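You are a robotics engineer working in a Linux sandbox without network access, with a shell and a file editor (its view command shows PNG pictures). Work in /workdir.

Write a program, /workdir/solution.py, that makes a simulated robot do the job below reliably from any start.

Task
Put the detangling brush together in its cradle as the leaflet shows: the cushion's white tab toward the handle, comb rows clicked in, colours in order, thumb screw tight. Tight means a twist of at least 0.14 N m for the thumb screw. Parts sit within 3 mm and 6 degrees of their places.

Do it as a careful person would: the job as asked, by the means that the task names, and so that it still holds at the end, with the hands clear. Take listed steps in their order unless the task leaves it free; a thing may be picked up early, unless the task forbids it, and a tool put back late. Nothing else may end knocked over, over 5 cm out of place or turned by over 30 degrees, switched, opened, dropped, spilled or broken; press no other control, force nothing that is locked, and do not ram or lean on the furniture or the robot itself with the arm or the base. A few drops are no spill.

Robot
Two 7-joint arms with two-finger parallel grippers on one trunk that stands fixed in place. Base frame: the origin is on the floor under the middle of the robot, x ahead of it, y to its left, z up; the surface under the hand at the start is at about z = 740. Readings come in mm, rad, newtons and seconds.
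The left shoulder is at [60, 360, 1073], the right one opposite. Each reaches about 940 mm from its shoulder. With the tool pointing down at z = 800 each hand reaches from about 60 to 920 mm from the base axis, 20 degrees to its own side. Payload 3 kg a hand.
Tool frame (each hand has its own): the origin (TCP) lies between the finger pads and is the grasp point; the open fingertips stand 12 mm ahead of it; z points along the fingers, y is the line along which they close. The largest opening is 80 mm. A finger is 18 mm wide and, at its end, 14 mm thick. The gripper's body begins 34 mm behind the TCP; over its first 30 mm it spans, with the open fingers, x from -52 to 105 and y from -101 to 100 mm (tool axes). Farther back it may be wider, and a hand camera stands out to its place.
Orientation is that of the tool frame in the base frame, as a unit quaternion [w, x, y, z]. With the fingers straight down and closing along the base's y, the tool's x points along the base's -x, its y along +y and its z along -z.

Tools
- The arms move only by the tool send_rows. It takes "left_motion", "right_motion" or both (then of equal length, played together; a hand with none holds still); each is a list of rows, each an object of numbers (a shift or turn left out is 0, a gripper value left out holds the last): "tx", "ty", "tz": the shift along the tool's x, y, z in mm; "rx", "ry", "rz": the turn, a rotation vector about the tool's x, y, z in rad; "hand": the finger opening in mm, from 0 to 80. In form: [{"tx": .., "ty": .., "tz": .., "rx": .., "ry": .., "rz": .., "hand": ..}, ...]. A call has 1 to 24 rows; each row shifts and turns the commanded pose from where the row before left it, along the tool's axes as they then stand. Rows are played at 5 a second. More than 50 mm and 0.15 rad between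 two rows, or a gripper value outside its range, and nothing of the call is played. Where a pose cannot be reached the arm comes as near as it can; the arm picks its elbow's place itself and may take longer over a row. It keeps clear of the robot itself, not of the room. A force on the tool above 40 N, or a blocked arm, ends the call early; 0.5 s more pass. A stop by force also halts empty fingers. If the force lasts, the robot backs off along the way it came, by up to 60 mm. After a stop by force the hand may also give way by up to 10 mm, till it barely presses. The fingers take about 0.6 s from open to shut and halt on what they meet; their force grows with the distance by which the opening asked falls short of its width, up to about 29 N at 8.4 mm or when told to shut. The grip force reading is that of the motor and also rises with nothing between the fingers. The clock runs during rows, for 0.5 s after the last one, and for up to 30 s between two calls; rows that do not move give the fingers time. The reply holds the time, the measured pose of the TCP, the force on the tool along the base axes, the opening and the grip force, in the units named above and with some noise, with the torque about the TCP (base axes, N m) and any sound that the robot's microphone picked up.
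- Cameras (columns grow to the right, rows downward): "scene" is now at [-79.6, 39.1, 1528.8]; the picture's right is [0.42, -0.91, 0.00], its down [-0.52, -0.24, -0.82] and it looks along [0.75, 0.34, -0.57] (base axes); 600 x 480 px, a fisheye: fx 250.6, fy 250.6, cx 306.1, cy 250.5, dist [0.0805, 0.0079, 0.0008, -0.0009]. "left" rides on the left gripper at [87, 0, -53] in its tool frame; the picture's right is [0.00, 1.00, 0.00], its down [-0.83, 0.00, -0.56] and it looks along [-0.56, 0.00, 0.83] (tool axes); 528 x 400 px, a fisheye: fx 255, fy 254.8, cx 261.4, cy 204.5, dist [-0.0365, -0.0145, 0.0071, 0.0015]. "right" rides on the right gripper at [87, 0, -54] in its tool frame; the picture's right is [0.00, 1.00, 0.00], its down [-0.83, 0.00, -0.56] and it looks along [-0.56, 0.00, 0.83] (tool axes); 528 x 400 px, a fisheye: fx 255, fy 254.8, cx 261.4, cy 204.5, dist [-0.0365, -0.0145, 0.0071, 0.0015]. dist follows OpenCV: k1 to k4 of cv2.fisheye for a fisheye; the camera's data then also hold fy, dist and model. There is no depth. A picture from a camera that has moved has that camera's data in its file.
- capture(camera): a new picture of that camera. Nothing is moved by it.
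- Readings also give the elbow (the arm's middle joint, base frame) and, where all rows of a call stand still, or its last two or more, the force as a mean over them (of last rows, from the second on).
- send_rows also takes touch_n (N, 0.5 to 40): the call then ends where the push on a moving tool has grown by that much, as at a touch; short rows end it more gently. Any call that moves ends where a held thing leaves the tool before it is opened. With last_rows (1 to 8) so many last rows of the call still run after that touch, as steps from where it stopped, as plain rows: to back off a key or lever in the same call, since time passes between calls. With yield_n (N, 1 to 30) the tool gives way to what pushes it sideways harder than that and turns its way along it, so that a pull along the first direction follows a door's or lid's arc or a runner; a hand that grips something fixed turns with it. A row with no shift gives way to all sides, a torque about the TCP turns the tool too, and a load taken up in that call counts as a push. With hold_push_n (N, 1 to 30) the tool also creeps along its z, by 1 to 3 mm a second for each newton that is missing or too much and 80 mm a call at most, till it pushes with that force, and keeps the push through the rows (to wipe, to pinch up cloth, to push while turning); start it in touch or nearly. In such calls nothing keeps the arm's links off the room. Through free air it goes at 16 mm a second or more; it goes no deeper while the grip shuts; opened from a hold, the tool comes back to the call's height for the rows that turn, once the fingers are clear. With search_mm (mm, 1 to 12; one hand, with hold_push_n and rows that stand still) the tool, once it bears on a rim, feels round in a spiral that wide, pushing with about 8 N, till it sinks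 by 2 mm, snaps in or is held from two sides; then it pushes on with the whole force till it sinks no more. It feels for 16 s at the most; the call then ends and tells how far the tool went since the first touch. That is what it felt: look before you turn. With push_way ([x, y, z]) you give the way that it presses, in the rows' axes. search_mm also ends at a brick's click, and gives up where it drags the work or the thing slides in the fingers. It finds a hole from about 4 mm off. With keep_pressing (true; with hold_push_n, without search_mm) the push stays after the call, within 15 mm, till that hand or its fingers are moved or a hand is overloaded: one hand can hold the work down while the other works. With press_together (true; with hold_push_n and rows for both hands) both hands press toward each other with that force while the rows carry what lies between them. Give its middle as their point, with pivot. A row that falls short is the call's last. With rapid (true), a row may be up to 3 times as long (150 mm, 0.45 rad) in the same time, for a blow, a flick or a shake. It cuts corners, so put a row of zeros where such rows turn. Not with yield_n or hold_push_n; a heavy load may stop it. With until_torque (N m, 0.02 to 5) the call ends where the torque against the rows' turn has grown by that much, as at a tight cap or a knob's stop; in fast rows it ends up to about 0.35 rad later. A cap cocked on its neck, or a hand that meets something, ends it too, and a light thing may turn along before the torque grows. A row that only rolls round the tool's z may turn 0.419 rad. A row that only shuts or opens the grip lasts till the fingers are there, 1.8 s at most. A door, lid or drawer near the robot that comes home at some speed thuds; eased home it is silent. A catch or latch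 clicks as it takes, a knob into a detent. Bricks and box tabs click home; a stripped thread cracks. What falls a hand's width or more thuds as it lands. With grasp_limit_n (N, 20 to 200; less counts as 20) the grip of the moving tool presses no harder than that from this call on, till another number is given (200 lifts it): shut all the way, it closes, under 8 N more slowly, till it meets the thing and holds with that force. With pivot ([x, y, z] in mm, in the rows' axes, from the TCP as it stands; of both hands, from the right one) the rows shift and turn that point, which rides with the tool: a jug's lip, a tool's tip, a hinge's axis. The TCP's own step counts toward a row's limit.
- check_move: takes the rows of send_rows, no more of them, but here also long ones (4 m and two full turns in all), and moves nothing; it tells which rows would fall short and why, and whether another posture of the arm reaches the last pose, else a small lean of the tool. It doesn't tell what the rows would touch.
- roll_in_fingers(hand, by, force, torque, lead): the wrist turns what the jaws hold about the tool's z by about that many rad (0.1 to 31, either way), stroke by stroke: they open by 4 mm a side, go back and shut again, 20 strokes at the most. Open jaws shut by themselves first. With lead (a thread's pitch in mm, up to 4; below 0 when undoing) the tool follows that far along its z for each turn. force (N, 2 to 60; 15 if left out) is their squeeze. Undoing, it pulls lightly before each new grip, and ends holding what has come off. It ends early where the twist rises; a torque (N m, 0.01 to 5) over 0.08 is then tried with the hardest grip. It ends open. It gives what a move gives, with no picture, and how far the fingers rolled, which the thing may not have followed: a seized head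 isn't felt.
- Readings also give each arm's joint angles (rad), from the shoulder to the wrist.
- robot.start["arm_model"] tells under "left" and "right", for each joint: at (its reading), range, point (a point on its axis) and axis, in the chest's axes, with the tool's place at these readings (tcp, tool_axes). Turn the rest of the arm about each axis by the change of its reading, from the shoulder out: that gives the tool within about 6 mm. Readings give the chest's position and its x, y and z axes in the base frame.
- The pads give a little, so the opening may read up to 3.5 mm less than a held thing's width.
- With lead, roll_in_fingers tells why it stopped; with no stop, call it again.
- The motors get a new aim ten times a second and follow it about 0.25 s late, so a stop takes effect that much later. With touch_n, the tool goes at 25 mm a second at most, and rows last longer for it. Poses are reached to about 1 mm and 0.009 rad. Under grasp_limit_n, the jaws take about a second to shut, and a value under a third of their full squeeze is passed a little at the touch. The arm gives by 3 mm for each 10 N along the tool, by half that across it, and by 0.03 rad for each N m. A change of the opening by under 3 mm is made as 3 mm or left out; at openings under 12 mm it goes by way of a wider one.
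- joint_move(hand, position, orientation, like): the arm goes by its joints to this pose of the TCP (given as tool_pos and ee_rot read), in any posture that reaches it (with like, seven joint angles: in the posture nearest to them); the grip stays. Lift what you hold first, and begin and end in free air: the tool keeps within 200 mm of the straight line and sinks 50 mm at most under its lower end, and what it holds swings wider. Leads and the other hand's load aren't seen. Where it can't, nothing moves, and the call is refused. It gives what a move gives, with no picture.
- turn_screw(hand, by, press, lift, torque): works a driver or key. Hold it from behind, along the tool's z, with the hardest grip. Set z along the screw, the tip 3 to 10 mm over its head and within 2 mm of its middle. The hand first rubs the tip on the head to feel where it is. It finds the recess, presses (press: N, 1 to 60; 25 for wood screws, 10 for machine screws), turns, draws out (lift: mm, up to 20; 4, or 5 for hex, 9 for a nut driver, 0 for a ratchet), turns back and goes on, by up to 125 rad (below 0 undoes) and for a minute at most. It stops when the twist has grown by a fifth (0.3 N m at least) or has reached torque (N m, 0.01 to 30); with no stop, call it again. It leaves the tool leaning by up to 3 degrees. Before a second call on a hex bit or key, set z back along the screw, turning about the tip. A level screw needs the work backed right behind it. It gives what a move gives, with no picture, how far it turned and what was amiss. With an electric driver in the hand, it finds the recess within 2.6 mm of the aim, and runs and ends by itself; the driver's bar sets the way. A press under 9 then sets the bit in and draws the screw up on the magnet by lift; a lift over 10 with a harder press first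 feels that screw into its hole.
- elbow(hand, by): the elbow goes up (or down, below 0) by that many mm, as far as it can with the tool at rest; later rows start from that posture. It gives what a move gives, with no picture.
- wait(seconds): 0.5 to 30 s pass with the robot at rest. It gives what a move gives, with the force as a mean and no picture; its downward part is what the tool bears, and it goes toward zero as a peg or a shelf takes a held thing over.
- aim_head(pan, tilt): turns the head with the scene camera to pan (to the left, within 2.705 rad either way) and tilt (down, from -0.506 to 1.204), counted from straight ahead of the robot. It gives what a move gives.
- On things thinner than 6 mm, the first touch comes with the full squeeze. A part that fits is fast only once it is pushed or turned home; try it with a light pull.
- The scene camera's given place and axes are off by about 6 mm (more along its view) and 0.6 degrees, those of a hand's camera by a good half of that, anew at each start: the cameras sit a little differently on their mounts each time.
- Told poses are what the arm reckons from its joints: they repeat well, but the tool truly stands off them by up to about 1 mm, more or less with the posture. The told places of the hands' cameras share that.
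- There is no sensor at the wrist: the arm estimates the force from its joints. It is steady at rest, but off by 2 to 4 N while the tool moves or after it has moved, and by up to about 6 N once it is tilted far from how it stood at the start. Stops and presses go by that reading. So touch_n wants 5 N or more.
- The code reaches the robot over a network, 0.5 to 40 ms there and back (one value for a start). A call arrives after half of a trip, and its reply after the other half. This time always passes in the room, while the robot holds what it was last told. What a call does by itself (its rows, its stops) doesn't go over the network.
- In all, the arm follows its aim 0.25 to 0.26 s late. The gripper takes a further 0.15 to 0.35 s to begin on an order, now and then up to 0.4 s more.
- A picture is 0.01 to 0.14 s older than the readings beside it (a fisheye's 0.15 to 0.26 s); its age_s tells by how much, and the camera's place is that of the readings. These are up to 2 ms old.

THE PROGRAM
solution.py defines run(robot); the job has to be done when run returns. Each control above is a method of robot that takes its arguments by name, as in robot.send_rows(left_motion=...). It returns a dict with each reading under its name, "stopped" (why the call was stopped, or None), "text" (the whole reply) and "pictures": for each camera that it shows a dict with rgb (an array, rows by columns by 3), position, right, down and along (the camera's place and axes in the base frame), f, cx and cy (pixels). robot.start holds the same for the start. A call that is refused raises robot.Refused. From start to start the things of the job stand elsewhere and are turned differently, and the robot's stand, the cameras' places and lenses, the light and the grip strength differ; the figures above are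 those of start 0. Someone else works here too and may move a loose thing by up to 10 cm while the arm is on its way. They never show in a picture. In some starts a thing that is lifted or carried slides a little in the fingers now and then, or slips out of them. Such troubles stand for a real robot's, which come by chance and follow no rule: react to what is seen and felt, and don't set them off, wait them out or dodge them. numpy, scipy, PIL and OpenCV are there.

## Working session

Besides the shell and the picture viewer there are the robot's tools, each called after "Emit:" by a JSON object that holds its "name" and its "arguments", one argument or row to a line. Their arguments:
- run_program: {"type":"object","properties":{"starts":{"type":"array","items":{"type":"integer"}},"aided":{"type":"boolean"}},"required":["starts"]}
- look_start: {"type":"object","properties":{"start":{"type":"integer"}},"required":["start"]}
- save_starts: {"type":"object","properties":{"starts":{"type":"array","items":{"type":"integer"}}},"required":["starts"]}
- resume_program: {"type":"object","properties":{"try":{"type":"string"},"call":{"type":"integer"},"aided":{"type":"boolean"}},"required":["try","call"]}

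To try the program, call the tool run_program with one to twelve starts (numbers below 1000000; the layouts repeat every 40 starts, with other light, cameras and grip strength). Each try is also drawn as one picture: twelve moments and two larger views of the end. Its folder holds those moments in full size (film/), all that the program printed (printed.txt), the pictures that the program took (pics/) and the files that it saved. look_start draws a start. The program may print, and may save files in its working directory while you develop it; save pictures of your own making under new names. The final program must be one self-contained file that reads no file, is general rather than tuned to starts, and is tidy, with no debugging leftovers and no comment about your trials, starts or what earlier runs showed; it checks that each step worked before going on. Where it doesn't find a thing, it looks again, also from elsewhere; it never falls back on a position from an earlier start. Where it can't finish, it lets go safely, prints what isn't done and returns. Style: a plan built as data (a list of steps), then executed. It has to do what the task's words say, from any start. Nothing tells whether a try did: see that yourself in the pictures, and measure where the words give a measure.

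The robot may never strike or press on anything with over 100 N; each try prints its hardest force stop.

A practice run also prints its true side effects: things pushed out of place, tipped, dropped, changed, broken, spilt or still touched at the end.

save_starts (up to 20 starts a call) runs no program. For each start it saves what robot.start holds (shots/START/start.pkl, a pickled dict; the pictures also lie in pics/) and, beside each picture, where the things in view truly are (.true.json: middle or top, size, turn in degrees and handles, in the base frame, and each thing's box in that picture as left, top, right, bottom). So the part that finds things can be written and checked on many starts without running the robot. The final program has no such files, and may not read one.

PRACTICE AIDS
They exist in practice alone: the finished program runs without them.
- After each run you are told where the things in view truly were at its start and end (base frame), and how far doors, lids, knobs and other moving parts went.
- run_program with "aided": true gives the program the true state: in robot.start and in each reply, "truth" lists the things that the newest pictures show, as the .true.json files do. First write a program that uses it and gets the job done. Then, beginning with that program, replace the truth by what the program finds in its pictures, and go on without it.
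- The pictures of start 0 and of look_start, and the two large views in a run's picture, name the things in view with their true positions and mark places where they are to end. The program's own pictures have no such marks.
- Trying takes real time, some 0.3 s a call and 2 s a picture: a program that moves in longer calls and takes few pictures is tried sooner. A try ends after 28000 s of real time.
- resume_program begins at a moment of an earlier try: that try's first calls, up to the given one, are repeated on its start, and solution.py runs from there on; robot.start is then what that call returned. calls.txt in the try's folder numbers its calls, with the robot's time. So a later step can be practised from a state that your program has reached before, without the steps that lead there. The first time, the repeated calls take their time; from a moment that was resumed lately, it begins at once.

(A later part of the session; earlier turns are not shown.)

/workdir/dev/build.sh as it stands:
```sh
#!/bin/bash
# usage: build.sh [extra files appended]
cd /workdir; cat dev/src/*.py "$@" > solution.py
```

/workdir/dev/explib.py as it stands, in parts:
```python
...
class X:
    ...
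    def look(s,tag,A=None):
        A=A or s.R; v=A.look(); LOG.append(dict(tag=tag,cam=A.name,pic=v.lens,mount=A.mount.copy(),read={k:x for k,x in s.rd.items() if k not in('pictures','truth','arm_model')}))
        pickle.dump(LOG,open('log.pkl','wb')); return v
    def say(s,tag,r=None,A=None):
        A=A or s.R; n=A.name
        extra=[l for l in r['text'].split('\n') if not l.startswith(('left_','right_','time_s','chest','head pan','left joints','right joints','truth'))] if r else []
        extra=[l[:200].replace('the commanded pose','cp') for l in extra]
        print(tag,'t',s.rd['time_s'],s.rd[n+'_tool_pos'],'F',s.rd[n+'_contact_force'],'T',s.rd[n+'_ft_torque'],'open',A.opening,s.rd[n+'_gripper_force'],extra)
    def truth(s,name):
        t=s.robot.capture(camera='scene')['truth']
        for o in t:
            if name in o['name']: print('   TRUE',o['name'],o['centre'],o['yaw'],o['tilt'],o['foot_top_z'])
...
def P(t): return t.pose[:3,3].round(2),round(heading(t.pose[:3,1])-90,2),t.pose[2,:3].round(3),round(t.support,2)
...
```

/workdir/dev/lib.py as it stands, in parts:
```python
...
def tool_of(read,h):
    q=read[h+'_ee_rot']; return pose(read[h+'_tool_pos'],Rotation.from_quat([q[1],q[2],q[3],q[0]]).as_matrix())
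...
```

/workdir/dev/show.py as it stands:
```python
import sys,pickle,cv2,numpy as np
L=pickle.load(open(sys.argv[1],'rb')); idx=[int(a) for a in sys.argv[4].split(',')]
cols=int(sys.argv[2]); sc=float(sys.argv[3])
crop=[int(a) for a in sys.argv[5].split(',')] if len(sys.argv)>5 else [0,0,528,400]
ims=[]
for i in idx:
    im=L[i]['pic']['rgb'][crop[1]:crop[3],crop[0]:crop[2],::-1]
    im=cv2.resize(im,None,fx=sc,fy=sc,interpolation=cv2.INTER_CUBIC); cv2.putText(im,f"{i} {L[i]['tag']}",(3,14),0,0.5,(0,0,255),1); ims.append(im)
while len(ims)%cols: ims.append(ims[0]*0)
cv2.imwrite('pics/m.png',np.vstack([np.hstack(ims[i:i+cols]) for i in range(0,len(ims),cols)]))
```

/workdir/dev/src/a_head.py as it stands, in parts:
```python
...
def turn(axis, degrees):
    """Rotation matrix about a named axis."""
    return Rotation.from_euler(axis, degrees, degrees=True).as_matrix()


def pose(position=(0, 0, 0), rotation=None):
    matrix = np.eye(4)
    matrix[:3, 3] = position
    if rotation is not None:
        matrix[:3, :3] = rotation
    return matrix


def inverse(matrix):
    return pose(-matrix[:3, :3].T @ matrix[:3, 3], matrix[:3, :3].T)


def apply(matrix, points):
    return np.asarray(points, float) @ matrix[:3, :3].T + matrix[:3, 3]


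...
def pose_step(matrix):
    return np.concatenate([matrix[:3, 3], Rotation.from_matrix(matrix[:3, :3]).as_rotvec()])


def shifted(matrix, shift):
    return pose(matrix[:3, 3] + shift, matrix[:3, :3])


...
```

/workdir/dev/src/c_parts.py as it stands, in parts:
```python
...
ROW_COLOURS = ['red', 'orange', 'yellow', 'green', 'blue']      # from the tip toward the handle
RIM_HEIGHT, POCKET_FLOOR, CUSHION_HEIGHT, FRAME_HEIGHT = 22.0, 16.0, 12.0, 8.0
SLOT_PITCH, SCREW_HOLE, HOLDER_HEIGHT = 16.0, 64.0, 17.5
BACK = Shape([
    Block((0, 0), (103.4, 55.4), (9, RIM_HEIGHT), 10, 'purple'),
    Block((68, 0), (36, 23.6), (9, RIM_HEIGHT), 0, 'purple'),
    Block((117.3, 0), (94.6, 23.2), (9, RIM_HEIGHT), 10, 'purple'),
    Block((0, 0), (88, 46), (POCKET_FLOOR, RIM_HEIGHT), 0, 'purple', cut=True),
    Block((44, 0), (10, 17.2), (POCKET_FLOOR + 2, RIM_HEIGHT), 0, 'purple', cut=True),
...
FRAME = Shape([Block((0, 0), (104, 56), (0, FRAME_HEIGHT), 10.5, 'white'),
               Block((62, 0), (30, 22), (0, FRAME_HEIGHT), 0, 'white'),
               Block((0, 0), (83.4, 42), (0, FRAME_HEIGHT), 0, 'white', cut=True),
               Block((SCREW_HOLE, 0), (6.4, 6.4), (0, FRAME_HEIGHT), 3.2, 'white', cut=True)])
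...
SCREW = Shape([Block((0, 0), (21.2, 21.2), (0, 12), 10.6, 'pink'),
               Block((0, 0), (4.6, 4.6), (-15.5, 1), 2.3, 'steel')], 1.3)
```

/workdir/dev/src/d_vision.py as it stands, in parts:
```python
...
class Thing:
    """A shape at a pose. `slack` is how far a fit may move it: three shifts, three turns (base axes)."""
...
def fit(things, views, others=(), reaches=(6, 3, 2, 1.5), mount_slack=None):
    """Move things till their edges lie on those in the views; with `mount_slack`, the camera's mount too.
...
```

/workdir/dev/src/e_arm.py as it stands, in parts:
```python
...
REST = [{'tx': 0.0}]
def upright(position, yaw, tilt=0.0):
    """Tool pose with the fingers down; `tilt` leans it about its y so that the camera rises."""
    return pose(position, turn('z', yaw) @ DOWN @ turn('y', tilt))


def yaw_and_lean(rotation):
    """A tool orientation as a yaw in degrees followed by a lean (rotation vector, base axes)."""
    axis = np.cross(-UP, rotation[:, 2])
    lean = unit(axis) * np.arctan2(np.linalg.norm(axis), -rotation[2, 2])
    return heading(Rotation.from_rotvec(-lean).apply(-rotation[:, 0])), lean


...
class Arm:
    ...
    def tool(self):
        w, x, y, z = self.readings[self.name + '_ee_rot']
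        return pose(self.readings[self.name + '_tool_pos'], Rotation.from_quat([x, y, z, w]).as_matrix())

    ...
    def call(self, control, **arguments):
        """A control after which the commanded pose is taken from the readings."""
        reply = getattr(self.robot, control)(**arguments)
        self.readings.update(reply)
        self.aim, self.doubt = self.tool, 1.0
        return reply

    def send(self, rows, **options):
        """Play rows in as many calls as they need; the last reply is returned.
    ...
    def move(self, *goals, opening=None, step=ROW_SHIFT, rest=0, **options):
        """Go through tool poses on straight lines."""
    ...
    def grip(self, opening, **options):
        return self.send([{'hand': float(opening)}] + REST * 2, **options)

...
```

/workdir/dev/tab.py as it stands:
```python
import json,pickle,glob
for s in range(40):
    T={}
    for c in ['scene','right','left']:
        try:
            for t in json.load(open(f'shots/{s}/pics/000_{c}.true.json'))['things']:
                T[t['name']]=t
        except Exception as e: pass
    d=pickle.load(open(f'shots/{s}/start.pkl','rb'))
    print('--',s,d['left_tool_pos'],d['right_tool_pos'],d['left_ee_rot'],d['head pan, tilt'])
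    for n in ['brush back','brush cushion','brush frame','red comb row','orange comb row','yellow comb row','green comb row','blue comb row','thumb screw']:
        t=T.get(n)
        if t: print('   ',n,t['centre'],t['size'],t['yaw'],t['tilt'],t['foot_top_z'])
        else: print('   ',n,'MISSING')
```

```bash
cd /workdir; ls runs/010_start0 runs/010_start0/film; tail -5 runs/010_start0/calls.txt; cat runs/010_start0/printed.txt | cut -c1-260; python3 dev/tab.py | head -60; ls shots/0 shots/0/pics
```

```text
runs/010_start0:
calls.txt
film
film.png
log.pkl
pics
printed.txt
solution.py

runs/010_start0/film:
00_0s.png
01_19s.png
02_31s.png
03_50s.png
04_68s.png
05_82s.png
06_98s.png
07_107s.png
08_129s.png
09_146s.png
10_163s.png
11_179s.png
129 174.6 s capture
130 174.6 s capture
131 178.3 s send_rows
132 178.4 s capture
133 179.1 s send_rows
(array([ 429.85, -169.07,  739.8 ]), -90.92, array([-0.,  0.,  1.]), np.float64(0.9))
down t 83.7 [429.6, -169.2, 762.6] F [-0.1, -0.6, -0.2] T [-0.06, -0.06, 0.11] open 49.9 0.0 []
grip t 85.2 [429.7, -169.3, 762.5] F [0.2, -0.8, 0.0] T [-0.04, -0.06, 0.1] open 36.2 29.1 []
in hand [-0.176 -0.659 -0.155  0.     0.01  -0.002] 0.8311688311688312 cush [-0.201  0.507  0.035  0.    -0.001 -0.005] 0.9615384615384616
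goal [5.92095838e+02 6.63303586e-01 7.82672894e+02]
insert t 93.0 [592.2, 1.5, 784.2] F [0.3, -0.1, 2.2] T [-0.03, 0.07, 0.11] open 36.2 29.1 ["stopped in row 13 (right hand): the force on the tool changed by as much as was asked; cp now lies on the row's line, as far along as the tool got"]
push5 t 94.7 [592.5, 1.3, 784.0] F [-0.6, 0.3, 5.5] T [-0.11, 0.07, 0.07] open 36.2 28.7 []
push10 t 96.4 [592.7, 1.7, 783.8] F [-2.0, -0.4, 9.5] T [-0.14, 0.07, 0.08] open 36.2 28.8 []
push15 t 98.2 [592.6, 1.7, 783.3] F [-3.0, 0.0, 15.1] T [-0.14, 0.1, 0.07] open 36.2 28.6 []
push20 t 99.9 [592.3, 1.5, 782.5] F [-4.7, -1.5, 19.8] T [-0.12, 0.09, 0.1] open 36.2 28.8 ['heard: snap']
push25 t 101.6 [592.4, 1.8, 782.3] F [-7.0, -3.3, 26.2] T [-0.17, 0.14, 0.06] open 36.2 28.7 []
unload t 102.4 [592.3, 1.8, 782.3] F [-6.5, -2.3, 25.1] T [-0.26, 0.08, 0.12] open 36.2 28.6 []
pull t 103.7 [592.3, 1.8, 782.3] F [-5.7, -1.6, 22.5] T [-0.19, 0.07, 0.06] open 36.2 28.7 []
open t 106.2 [592.2, 1.7, 782.8] F [0.3, 1.0, 0.6] T [-0.16, -0.01, 0.03] open 48.0 0.0 []
   TRUE red comb row [592.0, 1.0, 777.0] -90.0 0 [760.0, 794.0]
(array([662.66,  91.8 , 739.8 ]), -16.22, array([0., 0., 1.]), np.float64(0.76))
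down t 114.3 [667.3, 90.3, 754.0] F [0.7, -0.3, 1.9] T [0.12, 0.09, 0.03] open 76.2 0.2 []
grip t 116.3 [667.4, 90.2, 754.0] F [0.7, -0.3, 2.0] T [0.13, 0.07, 0.05] open 55.0 28.9 []
in hand [-0.73  -0.809  0.202  0.    -0.002 -0.005] 0.58679706601467
goal [591.80376025 -36.90989289 775.82500697]
insert t 124.6 [591.6, -37.3, 791.6] F [0.4, 0.6, 1.3] T [-0.1, 0.11, 0.13] open 55.0 28.4 []
insert t 129.1 [591.8, -36.5, 775.9] F [0.3, 0.3, 0.8] T [-0.22, 0.13, 0.01] open 55.0 28.5 ["stopped in row 19 (right hand): the force on the tool changed by as much as was asked; cp now lies on the row's line, as far along as the tool got"]
push5 t 130.8 [592.0, -36.3, 775.9] F [-0.5, -0.1, 4.8] T [-0.28, 0.17, -0.01] open 55.0 28.4 []
push12 t 132.6 [592.3, -36.1, 775.9] F [-2.5, -1.6, 11.4] T [-0.28, 0.22, 0.0] open 55.0 28.3 []
push20 t 134.3 [592.4, -35.9, 775.8] F [-3.3, -2.8, 19.5] T [-0.32, 0.32, 0.03] open 55.0 28.8 []
open t 136.7 [592.2, -35.9, 775.8] F [1.1, 0.1, 0.4] T [-0.11, 0.13, 0.01] open 69.8 0.1 []
   TRUE brush frame [592.0, -44.0, 766.0] -91.0 0 [762.0, 770.0]
(array([ 767.2 , -189.76,  750.6 ]), 12.49, array([-1.   , -0.   , -0.002]), np.float64(0.53))
down t 145.0 [773.4, -188.4, 755.4] F [0.3, -0.2, 0.4] T [-0.02, 0.03, 0.16] open 40.0 0.0 []
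grip t 146.5 [773.5, -188.4, 755.5] F [0.4, -0.2, 0.4] T [-0.05, 0.03, 0.14] open 20.8 28.9 []
set t 152.5 [430.3, -179.5, 755.2] F [-1.3, -0.4, 2.4] T [-0.12, -0.08, -0.1] open 20.8 28.9 []
open t 154.0 [430.3, -179.5, 755.3] F [-0.9, 0.5, -0.4] T [-0.08, -0.08, -0.13] open 39.7 0.0 []
(array([ 431.84, -183.44,  750.19]), 87.8, array([-1.   , -0.002,  0.001]), np.float64(0.84))
down t 159.7 [432.4, -173.6, 757.1] F [0.0, 0.5, 1.2] T [-0.06, 0.18, 0.05] open 39.7 0.0 []
grip t 161.2 [432.3, -173.7, 757.0] F [-0.2, 0.3, 1.1] T [0.03, 0.18, 0.05] open 20.8 28.8 []
in hand [ 0.021 -0.939 -0.322  0.013 -0.021  0.   ] 0.5081967213114754
[[ 1.0000e-02 -1.0000e+00  2.0000e-02  6.9468e+02]
 [-7.8000e-01  1.0000e-02  6.3000e-01 -2.0781e+02]
 [-6.3000e-01 -2.0000e-02 -7.8000e-01  7.6751e+02]
 [ 0.0000e+00  0.0000e+00  0.0000e+00  1.0000e+00]]
in hand [ 0.001  0.036 -0.053  0.    -0.001  0.   ] 0.0847457627118644 (array([ 695.61, -200.56,  739.8 ]), 0.03, array([-0.,  0.,  1.]), np.float64(0.49))
insert t 171.9 [695.0, -207.3, 772.3] F [0.4, -0.2, 1.8] T [-0.15, -0.02, 0.13] open 20.8 28.9 ["stopped in row 17 (right hand): the force on the tool changed by as much as was asked; cp now lies on the row's line, as far along as the tool got"]
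open t 173.4 [694.9, -207.0, 772.3] F [-0.1, 0.6, 1.8] T [-0.12, 0.0, 0.11] open 39.7 0.0 []
   TRUE thumb screw [696.0, -203.0, 756.0] -81.0 0 [742.0, 769.0]
-- 0 [558.1, 197.1, 1059.2] [543.6, -208.3, 1092.2] [-0.001, 0.0, 1.0, 0.001] [0.433, 0.607]
    brush back [591.0, -88.0, 755.0] [217.0, 56.0, 15.0] -90.0 0 [748.0, 763.0]
    brush cushion [453.0, 118.0, 746.0] [92.0, 45.0, 12.0] -83.0 0 [740.0, 752.0]
    brush frame [675.0, 88.0, 744.0] [129.0, 56.0, 8.0] -16.0 0 [740.0, 748.0]
    red comb row [778.0, -87.0, 744.0] [9.0, 37.0, 33.0] -62.0 90 [740.0, 749.0]
    orange comb row [764.0, 174.0, 744.0] [9.0, 37.0, 33.0] -84.0 90 [740.0, 749.0]
    yellow comb row [664.0, 177.0, 744.0] [9.0, 37.0, 33.0] 69.0 90 [740.0, 749.0]
    green comb row [755.0, -263.0, 744.0] [9.0, 37.0, 33.0] -103.0 90 [740.0, 749.0]
    blue comb row [663.0, -33.0, 744.0] [9.0, 37.0, 33.0] -61.0 90 [740.0, 749.0]
    thumb screw [767.0, -190.0, 751.0] [22.0, 22.0, 28.0] -171.0 90 [740.0, 762.0]
-- 1 [617.9, 156.2, 1048.7] [494.8, -448.1, 996.6] [0.0, 0.0, 1.0, 0.0] [-0.162, 0.84]
    brush back [641.0, -188.0, 755.0] [217.0, 56.0, 15.0] -90.0 0 [748.0, 763.0]
    brush cushion [576.0, -7.0, 746.0] [92.0, 45.0, 12.0] -156.0 0 [740.0, 752.0]
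    brush frame [798.0, 57.0, 744.0] [129.0, 56.0, 8.0] 168.0 0 [740.0, 748.0]
    red comb row [721.0, -270.0, 745.0] [9.0, 37.0, 33.0] -82.0 87 [739.0, 750.0]
    orange comb row [840.0, -385.0, 744.0] [9.0, 37.0, 33.0] -100.0 90 [740.0, 749.0]
    yellow comb row [683.0, -11.0, 744.0] [9.0, 37.0, 33.0] -141.0 90 [740.0, 749.0]
    green comb row [682.0, 66.0, 744.0] [9.0, 37.0, 33.0] 122.0 90 [740.0, 749.0]
    blue comb row [604.0, -346.0, 744.0] [9.0, 37.0, 33.0] -91.0 90 [740.0, 749.0]
    thumb screw [712.0, -117.0, 754.0] [22.0, 22.0, 28.0] -157.0 180 [740.0, 768.0]
-- 2 [591.8, 192.6, 993.7] [574.1, -252.7, 1004.7] [0.0, -0.001, 1.0, 0.0] [-0.382, 0.82]
    brush back [591.0, -88.0, 755.0] [217.0, 56.0, 15.0] -90.0 0 [748.0, 763.0]
    brush cushion [471.0, 33.0, 746.0] [92.0, 45.0, 12.0] 148.0 0 [740.0, 752.0]
    brush frame [647.0, 121.0, 744.0] [129.0, 56.0, 8.0] -9.0 0 [740.0, 748.0]
    red comb row [587.0, -254.0, 744.0] [9.0, 37.0, 33.0] 30.0 90 [740.0, 749.0]
    orange comb row [741.0, -251.0, 744.0] [9.0, 37.0, 33.0] -175.0 90 [740.0, 749.0]
    yellow comb row [772.0, 148.0, 744.0] [9.0, 37.0, 33.0] -171.0 90 [740.0, 749.0]
    green comb row [628.0, 127.0, 747.0] [9.0, 37.0, 33.0] -147.0 75 [739.0, 756.0]
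    blue comb row [659.0, -151.0, 744.0] [9.0, 37.0, 33.0] -163.0 90 [740.0, 749.0]
    thumb screw [783.0, 1.0, 751.0] [22.0, 22.0, 28.0] -97.0 90 [740.0, 762.0]
-- 3 [639.4, 257.4, 1060.6] [543.9, -350.8, 1060.8] [0.0, -0.001, 1.0, 0.0] [-0.546, 0.688]
    brush back [641.0, -138.0, 755.0] [217.0, 56.0, 15.0] -90.0 0 [748.0, 763.0]
    brush cushion [671.0, 39.0, 746.0] [92.0, 45.0, 12.0] 80.0 0 [740.0, 752.0]
    brush frame [785.0, 58.0, 744.0] [129.0, 56.0, 8.0] 10.0 0 [740.0, 748.0]
    red comb row [823.0, -224.0, 744.0] [9.0, 37.0, 33.0] 123.0 90 [740.0, 749.0]
    orange comb row [715.0, -323.0, 744.0] [9.0, 37.0, 33.0] 87.0 90 [740.0, 749.0]
    yellow comb row [520.0, 64.0, 744.0] [9.0, 37.0, 33.0] 76.0 90 [740.0, 749.0]
    green comb row [590.0, 90.0, 744.0] [9.0, 37.0, 33.0] 129.0 90 [740.0, 749.0]
    blue comb row [499.0, -30.0, 744.0] [9.0, 37.0, 33.0] 104.0 90 [740.0, 749.0]
    thumb screw [770.0, -144.0, 755.0] [22.0, 22.0, 28.0] -102.0 90 [744.0, 766.0]
-- 4 [592.9, 230.6, 1039.2] [545.1, -246.2, 1008.3] [0.0, -0.001, 1.0, 0.0] [-0.15, 0.932]
    brush back [591.0, -88.0, 755.0] [217.0, 56.0, 15.0] -90.0 0 [748.0, 763.0]
    brush cushion [416.0, -30.0, 746.0] [92.0, 45.0, 12.0] -177.0 0 [740.0, 752.0]
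    brush frame [700.0, 158.0, 744.0] [129.0, 56.0, 8.0] 2.0 0 [740.0, 748.0]
    red comb row [724.0, -268.0, 744.0] [9.0, 37.0, 33.0] 172.0 90 [740.0, 749.0]
    orange comb row [623.0, -282.0, 744.0] [9.0, 37.0, 33.0] 139.0 90 [740.0, 749.0]
    yellow comb row [580.0, 102.0, 744.0] [9.0, 37.0, 33.0] -17.0 90 [740.0, 749.0]
    green comb row [737.0, 79.0, 744.0] [9.0, 37.0, 33.0] -30.0 90 [740.0, 749.0]
    blue comb row [454.0, 143.0, 744.0] [9.0, 37.0, 33.0] 42.0 90 [740.0, 749.0]
    thumb screw [777.0, -52.0, 751.0] [22.0, 22.0, 28.0] 10.0 90 [740.0, 762.0]
-- 5 [457.0, 284.4, 1067.0] [579.2, -175.1, 1085.8] [0.0, -0.001, 1.0, 0.0] [0.143, 0.883]
    brush back [591.0, 12.0, 755.0] [217.0, 56.0, 15.0] -90.0 0 [748.0, 763.0]
    brush cushion [404.0, 174.0, 746.0] [92.0, 45.0, 12.0] -143.0 0 [740.0, 752.0]
    brush frame [678.0, 206.0, 744.0] [129.0, 56.0, 8.0] -1.0 0 [740.0, 748.0]
    red comb row [692.0, -199.0, 744.0] [9.0, 37.0, 33.0] 35.0 90 [740.0, 749.0]
    orange comb row [644.0, 32.0, 748.0] [9.0, 37.0, 33.0] -15.0 73 [739.0, 758.0]
    yellow comb row [740.0, 153.0, 744.0] [9.0, 37.0, 33.0] 59.0 90 [740.0, 749.0]
    green comb row [751.0, -24.0, 747.0] [9.0, 37.0, 33.0] 0.0 88 [740.0, 754.0]
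    blue comb row [701.0, 275.0, 744.0] [9.0, 37.0, 33.0] 158.0 90 [740.0, 749.0]
    thumb screw [690.0, -71.0, 751.0] [22.0, 22.0, 28.0] -170.0 90 [740.0, 762.0]
shots/0:
pics
start.pkl

shots/0/pics:
000_left.json
000_left.png
000_left.true.json
000_right.json
000_right.png
000_right.true.json
000_scene.json
000_scene.png
000_scene.true.jsonTraceback (most recent call last):
  File "/workdir/dev/tab.py", line 13, in <module>
    if t: print('   ',n,t['centre'],t['size'],t['yaw'],t['tilt'],t['foot_top_z'])
          ~~~~~^^^^^^^^^^^^^^^^^^^^^^^^^^^^^^^^^^^^^^^^^^^^^^^^^^^^^^^^^^^^^^^^^^
BrokenPipeError: [Errno 32] Broken pipe
```

View /workdir/start0/pics/000_scene.png

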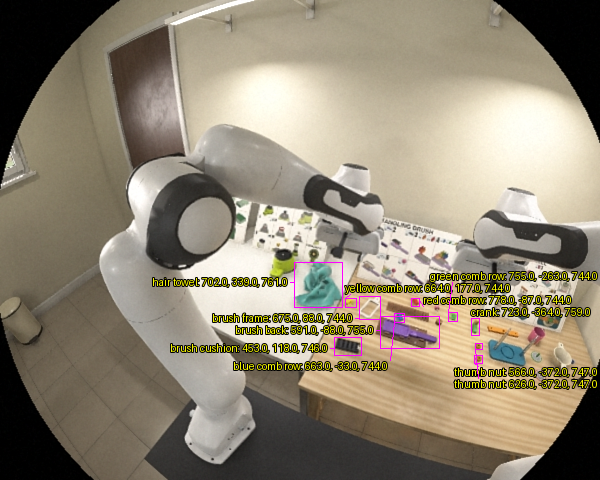

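View /workdir/start0/pics/000_right.png

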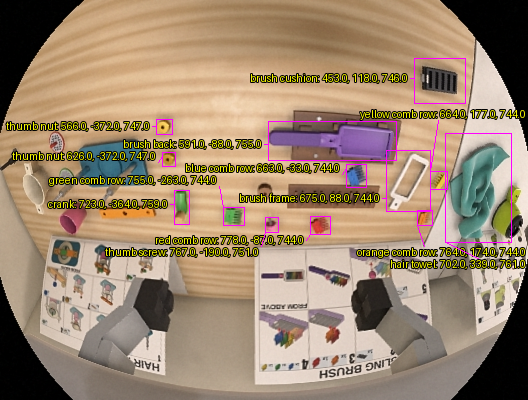

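```bash
cd /workdir; sed -i 's/RIM_HEIGHT, POCKET_FLOOR, CUSHION_HEIGHT, FRAME_HEIGHT = 22.0, 16.0/RIM_HEIGHT, POCKET_FLOOR, CUSHION_HEIGHT, FRAME_HEIGHT = 22.0, 17.0/' dev/src/c_parts.py
cat > dev/exp1.py <<'EOF'
def run(robot):
    x=X(robot); R=x.R; R.mount[:]=[0.013,-1.251,2.144,0.0006,-0.0021,0.0041]; Z=739.8
    back=Thing(BACK,pose([590.74,-31.36,Z],turn('z',-90.3)))
    H=np.array([695.7,-201.2,Z+17.5])
    R.move(upright(H+[0,0,45],90),rest=2); v=x.look('screw in holder')
    s=Thing(SCREW,pose(H),[3,3,.3,.01,.01,1e-4]); fit([s],[v]); print(P(s))
    G=upright([0,0,15],90); g=pose(s.pose[:3,3])@G
    R.move(shifted(g,[0,0,15])); x.say('down',R.move(g,step=3)); x.say('grip',R.grip(0)); G=inverse(pose(s.pose[:3,3]))@R.tool
    x.say('up',R.move(shifted(g,[0,0,20]),step=4)); R.move(shifted(g,[0,0,55]))
    hole=apply(back.pose,[64,0,30]); g=pose(hole)@G
    R.move(shifted(g,[0,0,45])); R.move(shifted(g,[0,0,20]),rest=2); v=x.look('over hole')
    s=Thing(SCREW,R.tool@inverse(G),[1,1,.3,.01,.01,1e-4]); f=Thing(FRAME,back.pose@pose([0,0,22]),[1,1,.2,.002,.002,.02]); fit([s,f],[v]); print('in hand',pose_step(G@inverse(R.tool)@s.pose).round(3),s.support,P(f))
    G=inverse(s.pose)@R.tool; hole=apply(f.pose,[64,0,8]); g=pose(hole)@G; print('goal',g[:3,3])
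    R.move(shifted(g,[0,0,18]))
    x.say('insert',R.move(shifted(g,[0,0,-1]),step=1,touch_n=5)); x.look('in'); x.truth('screw')
    print(x.rd['right_joint angles'])
    r=R.call('roll_in_fingers',hand='right',by=3.0,force=15,torque=0.16,lead=1.0); x.say('roll',r); print(x.rd['right_joint angles']); x.look('rolled'); x.truth('screw')
    r=R.call('roll_in_fingers',hand='right',by=12.0,force=15,torque=0.16,lead=1.0); x.say('roll',r); print(x.rd['right_joint angles']); x.look('rolled'); x.truth('screw')
    R.send(REST)
EOF
dev/build.sh dev/explib.py dev/exp1.py
```

```text
(no output)
```

Emit:
{"name": "resume_program", "arguments": {
  "try": "runs/010_start0",
  "call": 133,
  "aided": true
}}

```text
start 0: the program ran to its end; ended at 253 s after 21 calls; force stops 0; side effects: none; picture: runs/011_start0/film.png
truly, at the start (base frame, mm): brush cushion middle [453.0, 118.0, 746.0], turned -83.0 degrees; brush frame middle [675.0, 88.0, 744.0], turned -16.0 degrees; red comb row middle [778.0, -87.0, 744.0], turned -62.0 degrees; orange comb row middle [764.0, 174.0, 744.0], turned -84.0 degrees; yellow comb row middle [664.0, 177.0, 744.0], turned 69.0 degrees; green comb row middle [755.0, -263.0, 744.0], turned -103.0 degrees; blue comb row middle [663.0, -33.0, 744.0], turned -61.0 degrees; thumb screw middle [767.0, -190.0, 751.0], turned -171.0 degrees; hair towel middle [702.0, 339.0, 761.0], its own corners [[778.0, 415.0, 743.0], [710.0, 358.0, 743.0], [563.0, 393.0, 778.0], [666.0, 216.0, 746.0]], 28% lying open; brush back middle [591.0, -88.0, 755.0], turned -90.0 degrees; thumb nut middle [566.0, -372.0, 747.0], turned -90.0 degrees; thumb nut middle [626.0, -372.0, 747.0], turned -90.0 degrees; crank middle [723.0, -364.0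, 759.0], turned -5.0 degrees
truly, at the end (base frame, mm): brush cushion middle [591.0, -34.0, 763.0], turned -90.0 degrees; brush frame middle [591.0, -44.0, 766.0], turned -90.0 degrees; red comb row middle [591.0, 1.0, 777.0], turned -90.0 degrees; yellow comb row middle [664.0, 177.0, 744.0], turned 69.0 degrees; green comb row middle [755.0, -263.0, 744.0], turned -103.0 degrees; blue comb row middle [663.0, -33.0, 744.0], turned -61.0 degrees; thumb screw middle [591.0, -96.0, 771.0], turned 140.0 degrees; brush back middle [591.0, -88.0, 755.0], turned -90.0 degrees; thumb nut middle [566.0, -372.0, 747.0], turned -90.0 degrees; thumb nut middle [626.0, -372.0, 747.0], turned -90.0 degrees; crank middle [723.0, -364.0, 759.0], turned -5.0 degrees; leaflet middle [939.0, -11.0, 873.0], turned -89.0 degrees; mill stand middle [631.0, -502.0, 810.0], turned -90.0 degrees; bridge bar middle [746.0, -502.0, 745.0], turned -87.0 degrees; hair towel middle [702.0, 339.0, 761.0], its own corners [[778.0, 415.0, 743.0], [710.0, 358.0, 743.0], [563.0, 393.0, 778.0], [666.0, 216.0, 746.0]], 28% lying open
(array([ 695.11, -202.34,  757.27]), -0.0, array([ 0.001, -0.   ,  1.   ]), np.float64(0.29))
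down t 185.0 [694.5, -201.5, 771.7] F [0.6, 0.3, 0.2] T [-0.05, 0.19, 0.0] open 39.7 0.1 []
grip t 186.5 [694.7, -201.5, 771.8] F [1.6, 1.0, 0.1] T [-0.03, 0.03, 0.02] open 20.8 28.8 []
up t 188.3 [694.5, -202.5, 792.1] F [-0.5, 0.5, -0.4] T [-0.03, 0.01, -0.08] open 20.8 28.9 []
in hand [-1.29e+00  1.02e+00  7.10e-02 -1.00e-03 -0.00e+00  0.00e+00] 0.3939393939393939 (array([590.97, -31.04, 761.84]), -90.24, array([ 0., -0.,  1.]), np.float64(0.46))
goal [591.58535749 -95.22339108 784.31273421]
insert t 196.1 [591.0, -95.4, 789.3] F [-0.4, -0.2, 0.7] T [-0.1, 0.16, 0.05] open 20.8 28.6 ["stopped in row 16 (right hand): the force on the tool changed by as much as was asked; cp now lies on the row's line, as far along as the tool got"]
   TRUE thumb screw [591.0, -96.0, 774.0] -80.0 1 [760.0, 788.0]
[0.182, 0.614, 0.269, 2.025, -0.295, 0.545, -0.922]
roll t 204.2 [591.2, -96.9, 789.1] F [0.3, -0.5, 0.4] T [0.11, 0.12, -0.05] open 33.0 0.1 ['fingers rolled: 3.002', 'strokes: 2']
[0.744, 0.614, -0.272, 2.028, 0.309, 0.539, 1.676]
   TRUE thumb screw [591.0, -96.0, 773.0] 108.0 0 [759.0, 787.0]
roll t 252.4 [590.7, -95.9, 788.5] F [1.4, 0.2, 0.3] T [-0.04, 0.14, 0.08] open 33.0 0.0 ['fingers rolled: 12.008', 'strokes: 5']
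[0.667, 0.602, -0.197, 2.033, 0.243, 0.525, 1.161]
   TRUE thumb screw [591.0, -96.0, 771.0] 140.0 0 [758.0, 785.0]
```

```bash
cd /workdir; tail -8 runs/011_start0/calls.txt; python3 - <<'EOF'
import sys; sys.path.insert(0,'dev')
from lib import *
L=pickle.load(open('runs/011_start0/log.pkl','rb'))
for e in L: 
    t=tool_of(e['read'],'right'); print(e['tag'],yaw_and_lean(t[:3,:3]),t[:3,3])
EOF
python3 dev/show.py runs/011_start0/log.pkl 2 1.3 0,1,2,3
```

```text
147 196.1 s capture
148 204.2 s roll_in_fingers
149 204.2 s capture
150 204.2 s capture
151 252.4 s roll_in_fingers
152 252.4 s capture
153 252.4 s capture
154 253.2 s send_rows
screw in holder (89.83791869503706, array([-0.00707409, -0.00140442,  0.        ])) [ 695.8 -201.3  801.6]
over hole (90.64831873476908, array([ 0.00139037,  0.00425114, -0.        ])) [589.8 -94.5 803.7]
in (90.64831873476908, array([-3.20085570e-05,  5.65751244e-03,  0.00000000e+00])) [591.  -95.4 789.3]
rolled (-81.56313439642922, array([-0.00020811,  0.00282153,  0.        ])) [591.2 -96.9 789.1]
rolled (-49.69441131548317, array([ 0.00796953,  0.00292476, -0.        ])) [590.7 -95.9 788.5]
```

View /workdir/pics/m.png

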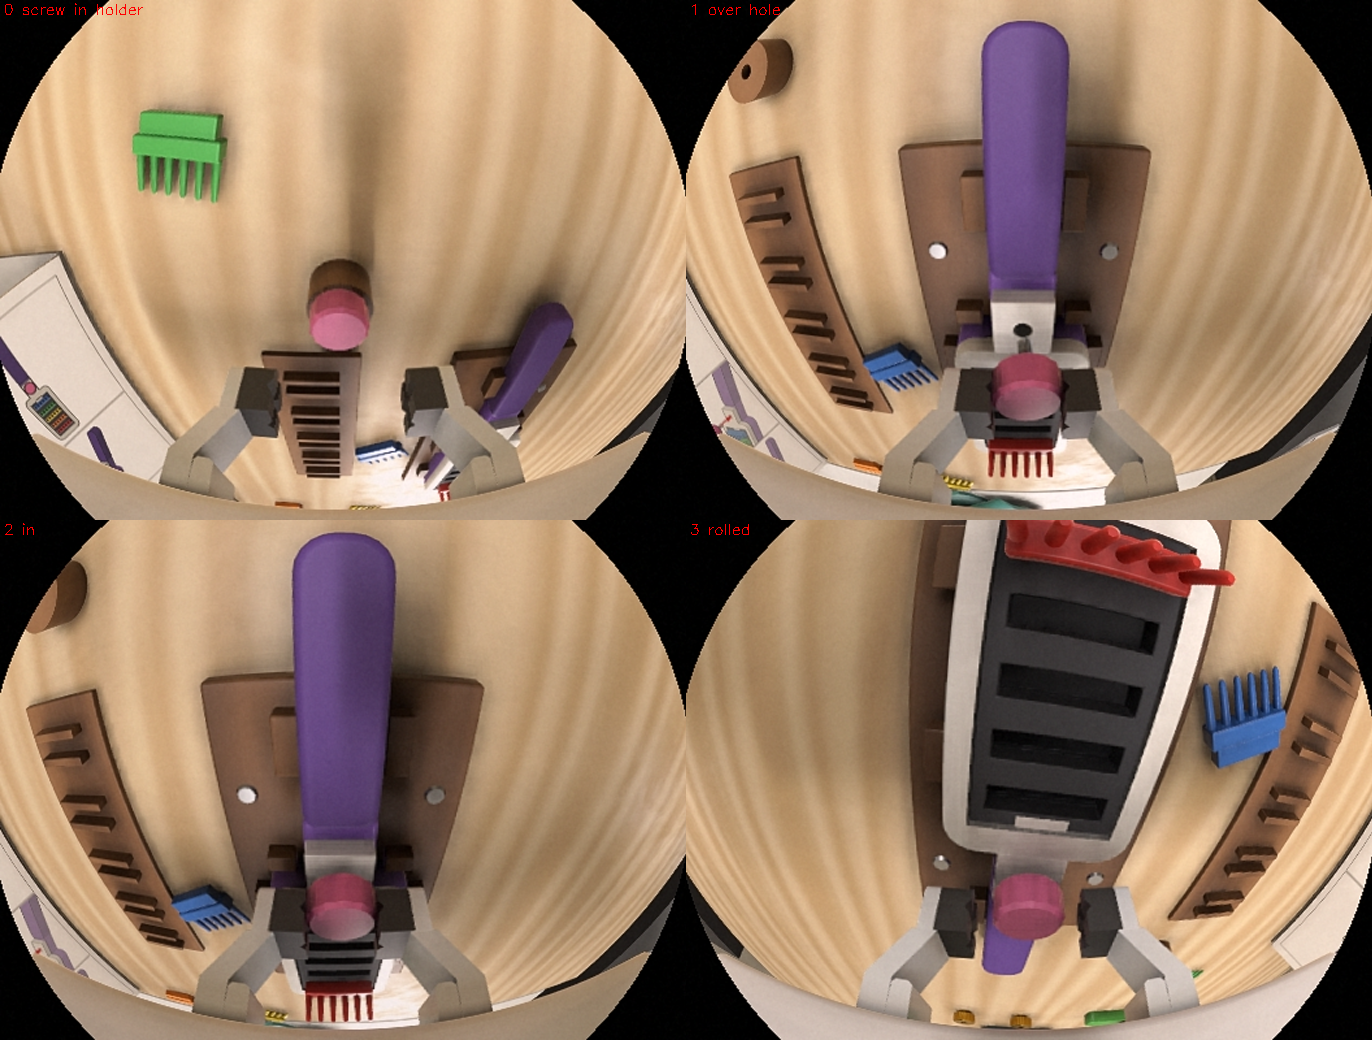

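```bash
cd /workdir; cat > dev/exp1.py <<'EOF'
def run(robot):
    x=X(robot); R=x.R; R.mount[:]=[0.013,-1.251,2.144,0.0006,-0.0021,0.0041]; Z=739.8
    c=np.array([591.0,-95.4,786.5])
    R.move(shifted(R.aim,[0,0,40])); R.move(upright(c+[0,0,40],135)); R.move(upright(c,135),step=5,opening=28)
    for k in range(22):
        r=R.grip(0); t0=x.rd['right_ft_torque'][2]
        r=R.send([{'rz':0.3927}]*4+REST*2,until_torque=0.12); x.say('stroke %d t0 %.2f yaw %.0f'%(k,t0,yaw_and_lean(R.tool[:3,:3])[0]),r)
        if r['stopped']: break
        R.grip(27); c[2]-=0.12
        R.move(upright(c,135))
    x.truth('screw')
    x.say('wait',R.call('wait',seconds=1))
    for k in range(6):
        x.say('more yaw %.1f'%yaw_and_lean(R.tool[:3,:3])[0],R.send([{'rz':0.03}]+REST*2))
    x.truth('screw')
    R.send(REST)
EOF
dev/build.sh dev/explib.py dev/exp1.py
```

```text
(no output)
```

Emit:
{"name": "resume_program", "arguments": {
  "try": "runs/011_start0",
  "call": 154,
  "aided": true
}}

```text
start 0: the program ran to its end; ended at 274 s after 16 calls; force stops 0; side effects: brush screw is still touched; picture: runs/012_start0/film.png
truly, at the start (base frame, mm): brush cushion middle [453.0, 118.0, 746.0], turned -83.0 degrees; brush frame middle [675.0, 88.0, 744.0], turned -16.0 degrees; red comb row middle [778.0, -87.0, 744.0], turned -62.0 degrees; orange comb row middle [764.0, 174.0, 744.0], turned -84.0 degrees; yellow comb row middle [664.0, 177.0, 744.0], turned 69.0 degrees; green comb row middle [755.0, -263.0, 744.0], turned -103.0 degrees; blue comb row middle [663.0, -33.0, 744.0], turned -61.0 degrees; thumb screw middle [767.0, -190.0, 751.0], turned -171.0 degrees; hair towel middle [702.0, 339.0, 761.0], its own corners [[778.0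, 415.0, 743.0], [710.0, 358.0, 743.0], [563.0, 393.0, 778.0], [666.0, 216.0, 746.0]], 28% lying open; brush back middle [591.0, -88.0, 755.0], turned -90.0 degrees; thumb nut middle [566.0, -372.0, 747.0], turned -90.0 degrees; thumb nut middle [626.0, -372.0, 747.0], turned -90.0 degrees; crank middle [723.0, -364.0, 759.0], turned -5.0 degrees
truly, at the end (base frame, mm): brush cushion middle [591.0, -34.0, 763.0], turned -90.0 degrees; brush frame middle [591.0, -44.0, 766.0], turned -90.0 degrees; red comb row middle [591.0, 0.0, 777.0], turned -90.0 degrees; orange comb row middle [764.0, 174.0, 744.0], turned -84.0 degrees; yellow comb row middle [664.0, 177.0, 744.0], turned 69.0 degrees; green comb row middle [755.0, -263.0, 744.0], turned -103.0 degrees; blue comb row middle [663.0, -33.0, 744.0], turned -61.0 degrees; thumb screw middle [591.0, -96.0, 771.0], turned 100.0 degrees; brush back middle [591.0, -88.0, 755.0], turned -90.0 degrees; thumb nut middle [566.0, -372.0, 747.0], turned -90.0 degrees; thumb nut middle [626.0, -372.0, 747.0], turned -90.0 degrees; crank middle [723.0, -364.0, 759.0], turned -5.0 degrees; leaflet middle [939.0, -11.0, 873.0], turned -89.0 degrees; mill stand middle [631.0, -502.0, 810.0], turned -90.0 degrees; bridge bar middle [746.0, -502.0, 745.0], turned -87.0 degrees; hair towel middle [702.0, 339.0, 761.0], its own corners [[778.0, 415.0, 743.0], [710.0, 358.0, 743.0], [563.0, 393.0, 778.0], [666.0, 216.0, 746.0]], 28% lying open
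stroke 0 t0 -0.06 yaw 105 t 264.9 [590.8, -95.7, 785.4] F [-1.6, -0.4, 0.9] T [-0.08, -0.05, 0.06] open 20.5 28.8 ['stopped in row 3 (right hand): the torque grew by the amount asked; cp is now the measured one']
   TRUE thumb screw [591.0, -95.0, 771.0] 111.0 0 [758.0, 785.0]
wait t 266.4 [591.0, -96.2, 785.5] F [-1.3, -0.6, 0.0] T [-0.06, -0.05, 0.01] open 20.5 28.9 []
more yaw 105.4 t 267.6 [591.0, -96.1, 785.5] F [-0.6, -0.5, -0.2] T [-0.02, 0.07, 0.02] open 20.5 29.4 []
more yaw 103.6 t 268.7 [591.0, -96.1, 785.4] F [-0.5, -0.3, 0.1] T [0.02, 0.07, 0.07] open 20.5 29.4 []
more yaw 101.9 t 269.8 [591.0, -96.1, 785.4] F [-0.5, -0.3, 0.1] T [-0.08, 0.08, -0.04] open 20.5 28.8 []
more yaw 100.0 t 270.9 [591.0, -96.1, 785.4] F [-0.2, -0.5, -0.1] T [-0.04, 0.05, -0.07] open 20.5 29.3 []
more yaw 98.5 t 272.1 [591.0, -96.1, 785.4] F [0.5, -0.7, 0.2] T [0.06, 0.17, 0.05] open 20.5 29.5 []
more yaw 96.8 t 273.2 [591.0, -96.1, 785.4] F [0.8, -0.2, 0.1] T [0.01, 0.14, 0.0] open 20.5 28.9 []
   TRUE thumb screw [591.0, -96.0, 771.0] 100.0 0 [758.0, 785.0]
```

```bash
cd /workdir; cat > dev/exp1.py <<'EOF'
def run(robot):
    x=X(robot); R=x.R; R.mount[:]=[0.013,-1.251,2.144,0.0006,-0.0021,0.0041]; Z=739.8
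    c=np.array([591.0,-95.6,787.5])
    R.move(shifted(R.aim,[0,0,40])); R.move(upright(c+[0,0,40],135)); R.move(upright(c,135),step=5,opening=30)
    n=0
    for k in range(24):
        r=R.call('roll_in_fingers',hand='right',by=1.57,force=15,torque=0.2,lead=1.0); x.say('stroke %d yaw %.0f'%(k,yaw_and_lean(R.tool[:3,:3])[0]),r)
        if k%3==0 or k>12: x.truth('screw')
        if r['stopped'] or len(r['text'].split('\n'))!=n and k: 
            print(r['stopped'],[k for k in r.keys()]); break
        n=len(r['text'].split('\n'))
        c[2]-=0.15
        R.move(upright(c,135))
    x.truth('screw')
    R.send(REST)
EOF
dev/build.sh dev/explib.py dev/exp1.py
```

```text
(no output)
```

Emit:
{"name": "resume_program", "arguments": {
  "try": "runs/011_start0",
  "call": 154,
  "aided": true
}}

```text
start 0: the program ran to its end; ended at 430 s after 42 calls; force stops 0; side effects: none; picture: runs/013_start0/film.png
truly, at the start (base frame, mm): brush cushion middle [453.0, 118.0, 746.0], turned -83.0 degrees; brush frame middle [675.0, 88.0, 744.0], turned -16.0 degrees; red comb row middle [778.0, -87.0, 744.0], turned -62.0 degrees; orange comb row middle [764.0, 174.0, 744.0], turned -84.0 degrees; yellow comb row middle [664.0, 177.0, 744.0], turned 69.0 degrees; green comb row middle [755.0, -263.0, 744.0], turned -103.0 degrees; blue comb row middle [663.0, -33.0, 744.0], turned -61.0 degrees; thumb screw middle [767.0, -190.0, 751.0], turned -171.0 degrees; hair towel middle [702.0, 339.0, 761.0], its own corners [[778.0, 415.0, 743.0], [710.0, 358.0, 743.0], [563.0, 393.0, 778.0], [666.0, 216.0, 746.0]], 28% lying open; brush back middle [591.0, -88.0, 755.0], turned -90.0 degrees; thumb nut middle [566.0, -372.0, 747.0], turned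 -90.0 degrees; thumb nut middle [626.0, -372.0, 747.0], turned -90.0 degrees; crank middle [723.0, -364.0, 759.0], turned -5.0 degrees
truly, at the end (base frame, mm): brush cushion middle [591.0, -35.0, 763.0], turned -90.0 degrees; brush frame middle [591.0, -45.0, 766.0], turned -90.0 degrees; red comb row middle [591.0, 0.0, 777.0], turned -90.0 degrees; orange comb row middle [764.0, 174.0, 744.0], turned -84.0 degrees; yellow comb row middle [664.0, 177.0, 744.0], turned 69.0 degrees; blue comb row middle [663.0, -33.0, 744.0], turned -61.0 degrees; thumb screw middle [591.0, -96.0, 769.0], turned -97.0 degrees; brush back middle [591.0, -89.0, 755.0], turned -90.0 degrees; thumb nut middle [566.0, -372.0, 747.0], turned -90.0 degrees; thumb nut middle [626.0, -372.0, 747.0], turned -90.0 degrees; crank middle [723.0, -364.0, 759.0], turned -5.0 degrees; leaflet middle [939.0, -11.0, 873.0], turned -89.0 degrees; mill stand middle [631.0, -502.0, 810.0], turned -90.0 degrees; bridge bar middle [746.0, -502.0, 745.0], turned -87.0 degrees; hair towel middle [702.0, 339.0, 761.0], its own corners [[778.0, 415.0, 743.0], [710.0, 358.0, 743.0], [563.0, 393.0, 778.0], [666.0, 216.0, 746.0]], 28% lying open
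, 786.5] F [0.9, -0.4, -1.0] T [0.02, 0.11, -0.07] open 33.0 0.0 ['fingers rolled: 1.571', 'strokes: 2']
stroke 5 yaw 45 t 324.6 [591.6, -95.5, 786.5] F [0.4, 0.2, -0.8] T [0.06, -0.02, 0.01] open 32.6 0.0 ['fingers rolled: 1.571', 'strokes: 2']
stroke 6 yaw 45 t 335.4 [591.5, -96.0, 786.2] F [0.7, -1.1, -0.2] T [0.06, 0.05, 0.02] open 32.6 0.1 ['fingers rolled: 1.571', 'strokes: 2']
   TRUE thumb screw [592.0, -96.0, 770.0] -130.0 0 [756.0, 784.0]
stroke 7 yaw 45 t 346.4 [591.7, -95.7, 786.4] F [0.2, -0.5, 0.2] T [0.02, -0.01, -0.04] open 32.6 0.0 ['fingers rolled: 1.571', 'strokes: 2']
stroke 8 yaw 45 t 357.3 [591.2, -96.3, 785.6] F [0.0, -0.6, -0.3] T [-0.06, -0.02, 0.05] open 32.6 0.0 ['fingers rolled: 1.571', 'strokes: 2']
stroke 9 yaw 45 t 368.2 [591.1, -96.1, 785.4] F [0.3, -1.2, -0.6] T [0.24, -0.08, 0.02] open 32.6 0.0 ['fingers rolled: 1.571', 'strokes: 2']
   TRUE thumb screw [590.0, -97.0, 769.0] -40.0 0 [756.0, 783.0]
stroke 10 yaw 45 t 379.1 [590.9, -96.2, 785.7] F [-0.2, -0.6, 0.3] T [0.13, 0.09, -0.02] open 32.6 0.1 ['fingers rolled: 1.571', 'strokes: 2']
stroke 11 yaw 45 t 390.0 [591.1, -96.5, 785.3] F [0.1, 0.1, -0.3] T [-0.05, 0.07, 0.03] open 32.6 0.0 ['fingers rolled: 1.571', 'strokes: 2']
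stroke 12 yaw 45 t 400.8 [591.4, -95.4, 784.9] F [-0.3, 0.1, 0.0] T [-0.09, -0.1, 0.1] open 32.6 0.1 ['fingers rolled: 1.571', 'strokes: 2']
   TRUE thumb screw [590.0, -96.0, 769.0] 51.0 0 [755.0, 783.0]
stroke 13 yaw 45 t 411.7 [590.9, -95.5, 786.1] F [-1.0, -0.9, 0.3] T [0.08, -0.08, -0.03] open 32.6 0.1 ['fingers rolled: 1.571', 'strokes: 2']
   TRUE thumb screw [591.0, -95.0, 769.0] -39.0 0 [755.0, 782.0]
stroke 14 yaw 115 t 429.4 [590.9, -96.1, 785.2] F [0.4, 0.2, 0.9] T [-0.05, 0.06, -0.06] open 33.0 0.1 ['fingers rolled: 0.733', 'strokes: 2', 'stopped: the twist at the wrist rose to the torque asked for']
   TRUE thumb screw [591.0, -96.0, 769.0] -97.0 0 [755.0, 782.0]
the twist at the wrist rose to the torque asked for ['stopped', 'text', 'time_s', 'left_tool_pos', 'left_ee_rot', 'left_contact_force', 'left_mean force', 'left_ft_torque', 'left_opening', 'left_gripper_force', 'left_joint angles', 'left_elbow', 'right_tool_pos', 'right_ee_rot', 'right_contact_force', 'right_mean force', 'right_ft_torque', 'right_opening', 'right_gripper_force', 'right_joint angles', 'right_elbow', 'chest position', 'chest axes', 'head pan, tilt', 'fingers rolled', 'strokes', 'truth', 'pictures']
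   TRUE thumb screw [591.0, -96.0, 769.0] -97.0 0 [755.0, 782.0]
```

```bash
cd /workdir; tail -3 runs/013_start0/calls.txt; cat > dev/exp1.py <<'EOF'
def run(robot):
    x=X(robot); R=x.R; R.mount[:]=[0.013,-1.251,2.144,0.0006,-0.0021,0.0041]; Z=739.8
    c=np.array([591.0,-95.8,785.2])
    for by,tq in ((.8,.2),(-.4,.12),(-.4,.15),(-.4,.2),(1.5,.2),(1.2,.25),(1.2,.3),(1.2,.4),(1.2,.5),(1.2,.7),(1.2,1.0)):
        R.move(upright(c,120))
        r=R.call('roll_in_fingers',hand='right',by=by,force=15,torque=tq,lead=1.0 if by>0 else -1.0); x.say('by %s tq %s yaw %.0f'%(by,tq,yaw_and_lean(R.tool[:3,:3])[0]),r)
        x.truth('screw')
    R.send(REST)
EOF
dev/build.sh dev/explib.py dev/exp1.py; N=$(tail -1 runs/013_start0/calls.txt | cut -d' ' -f1); echo $N
```

```text
194 429.4 s capture
195 429.5 s capture
196 430.2 s send_rows
196
```

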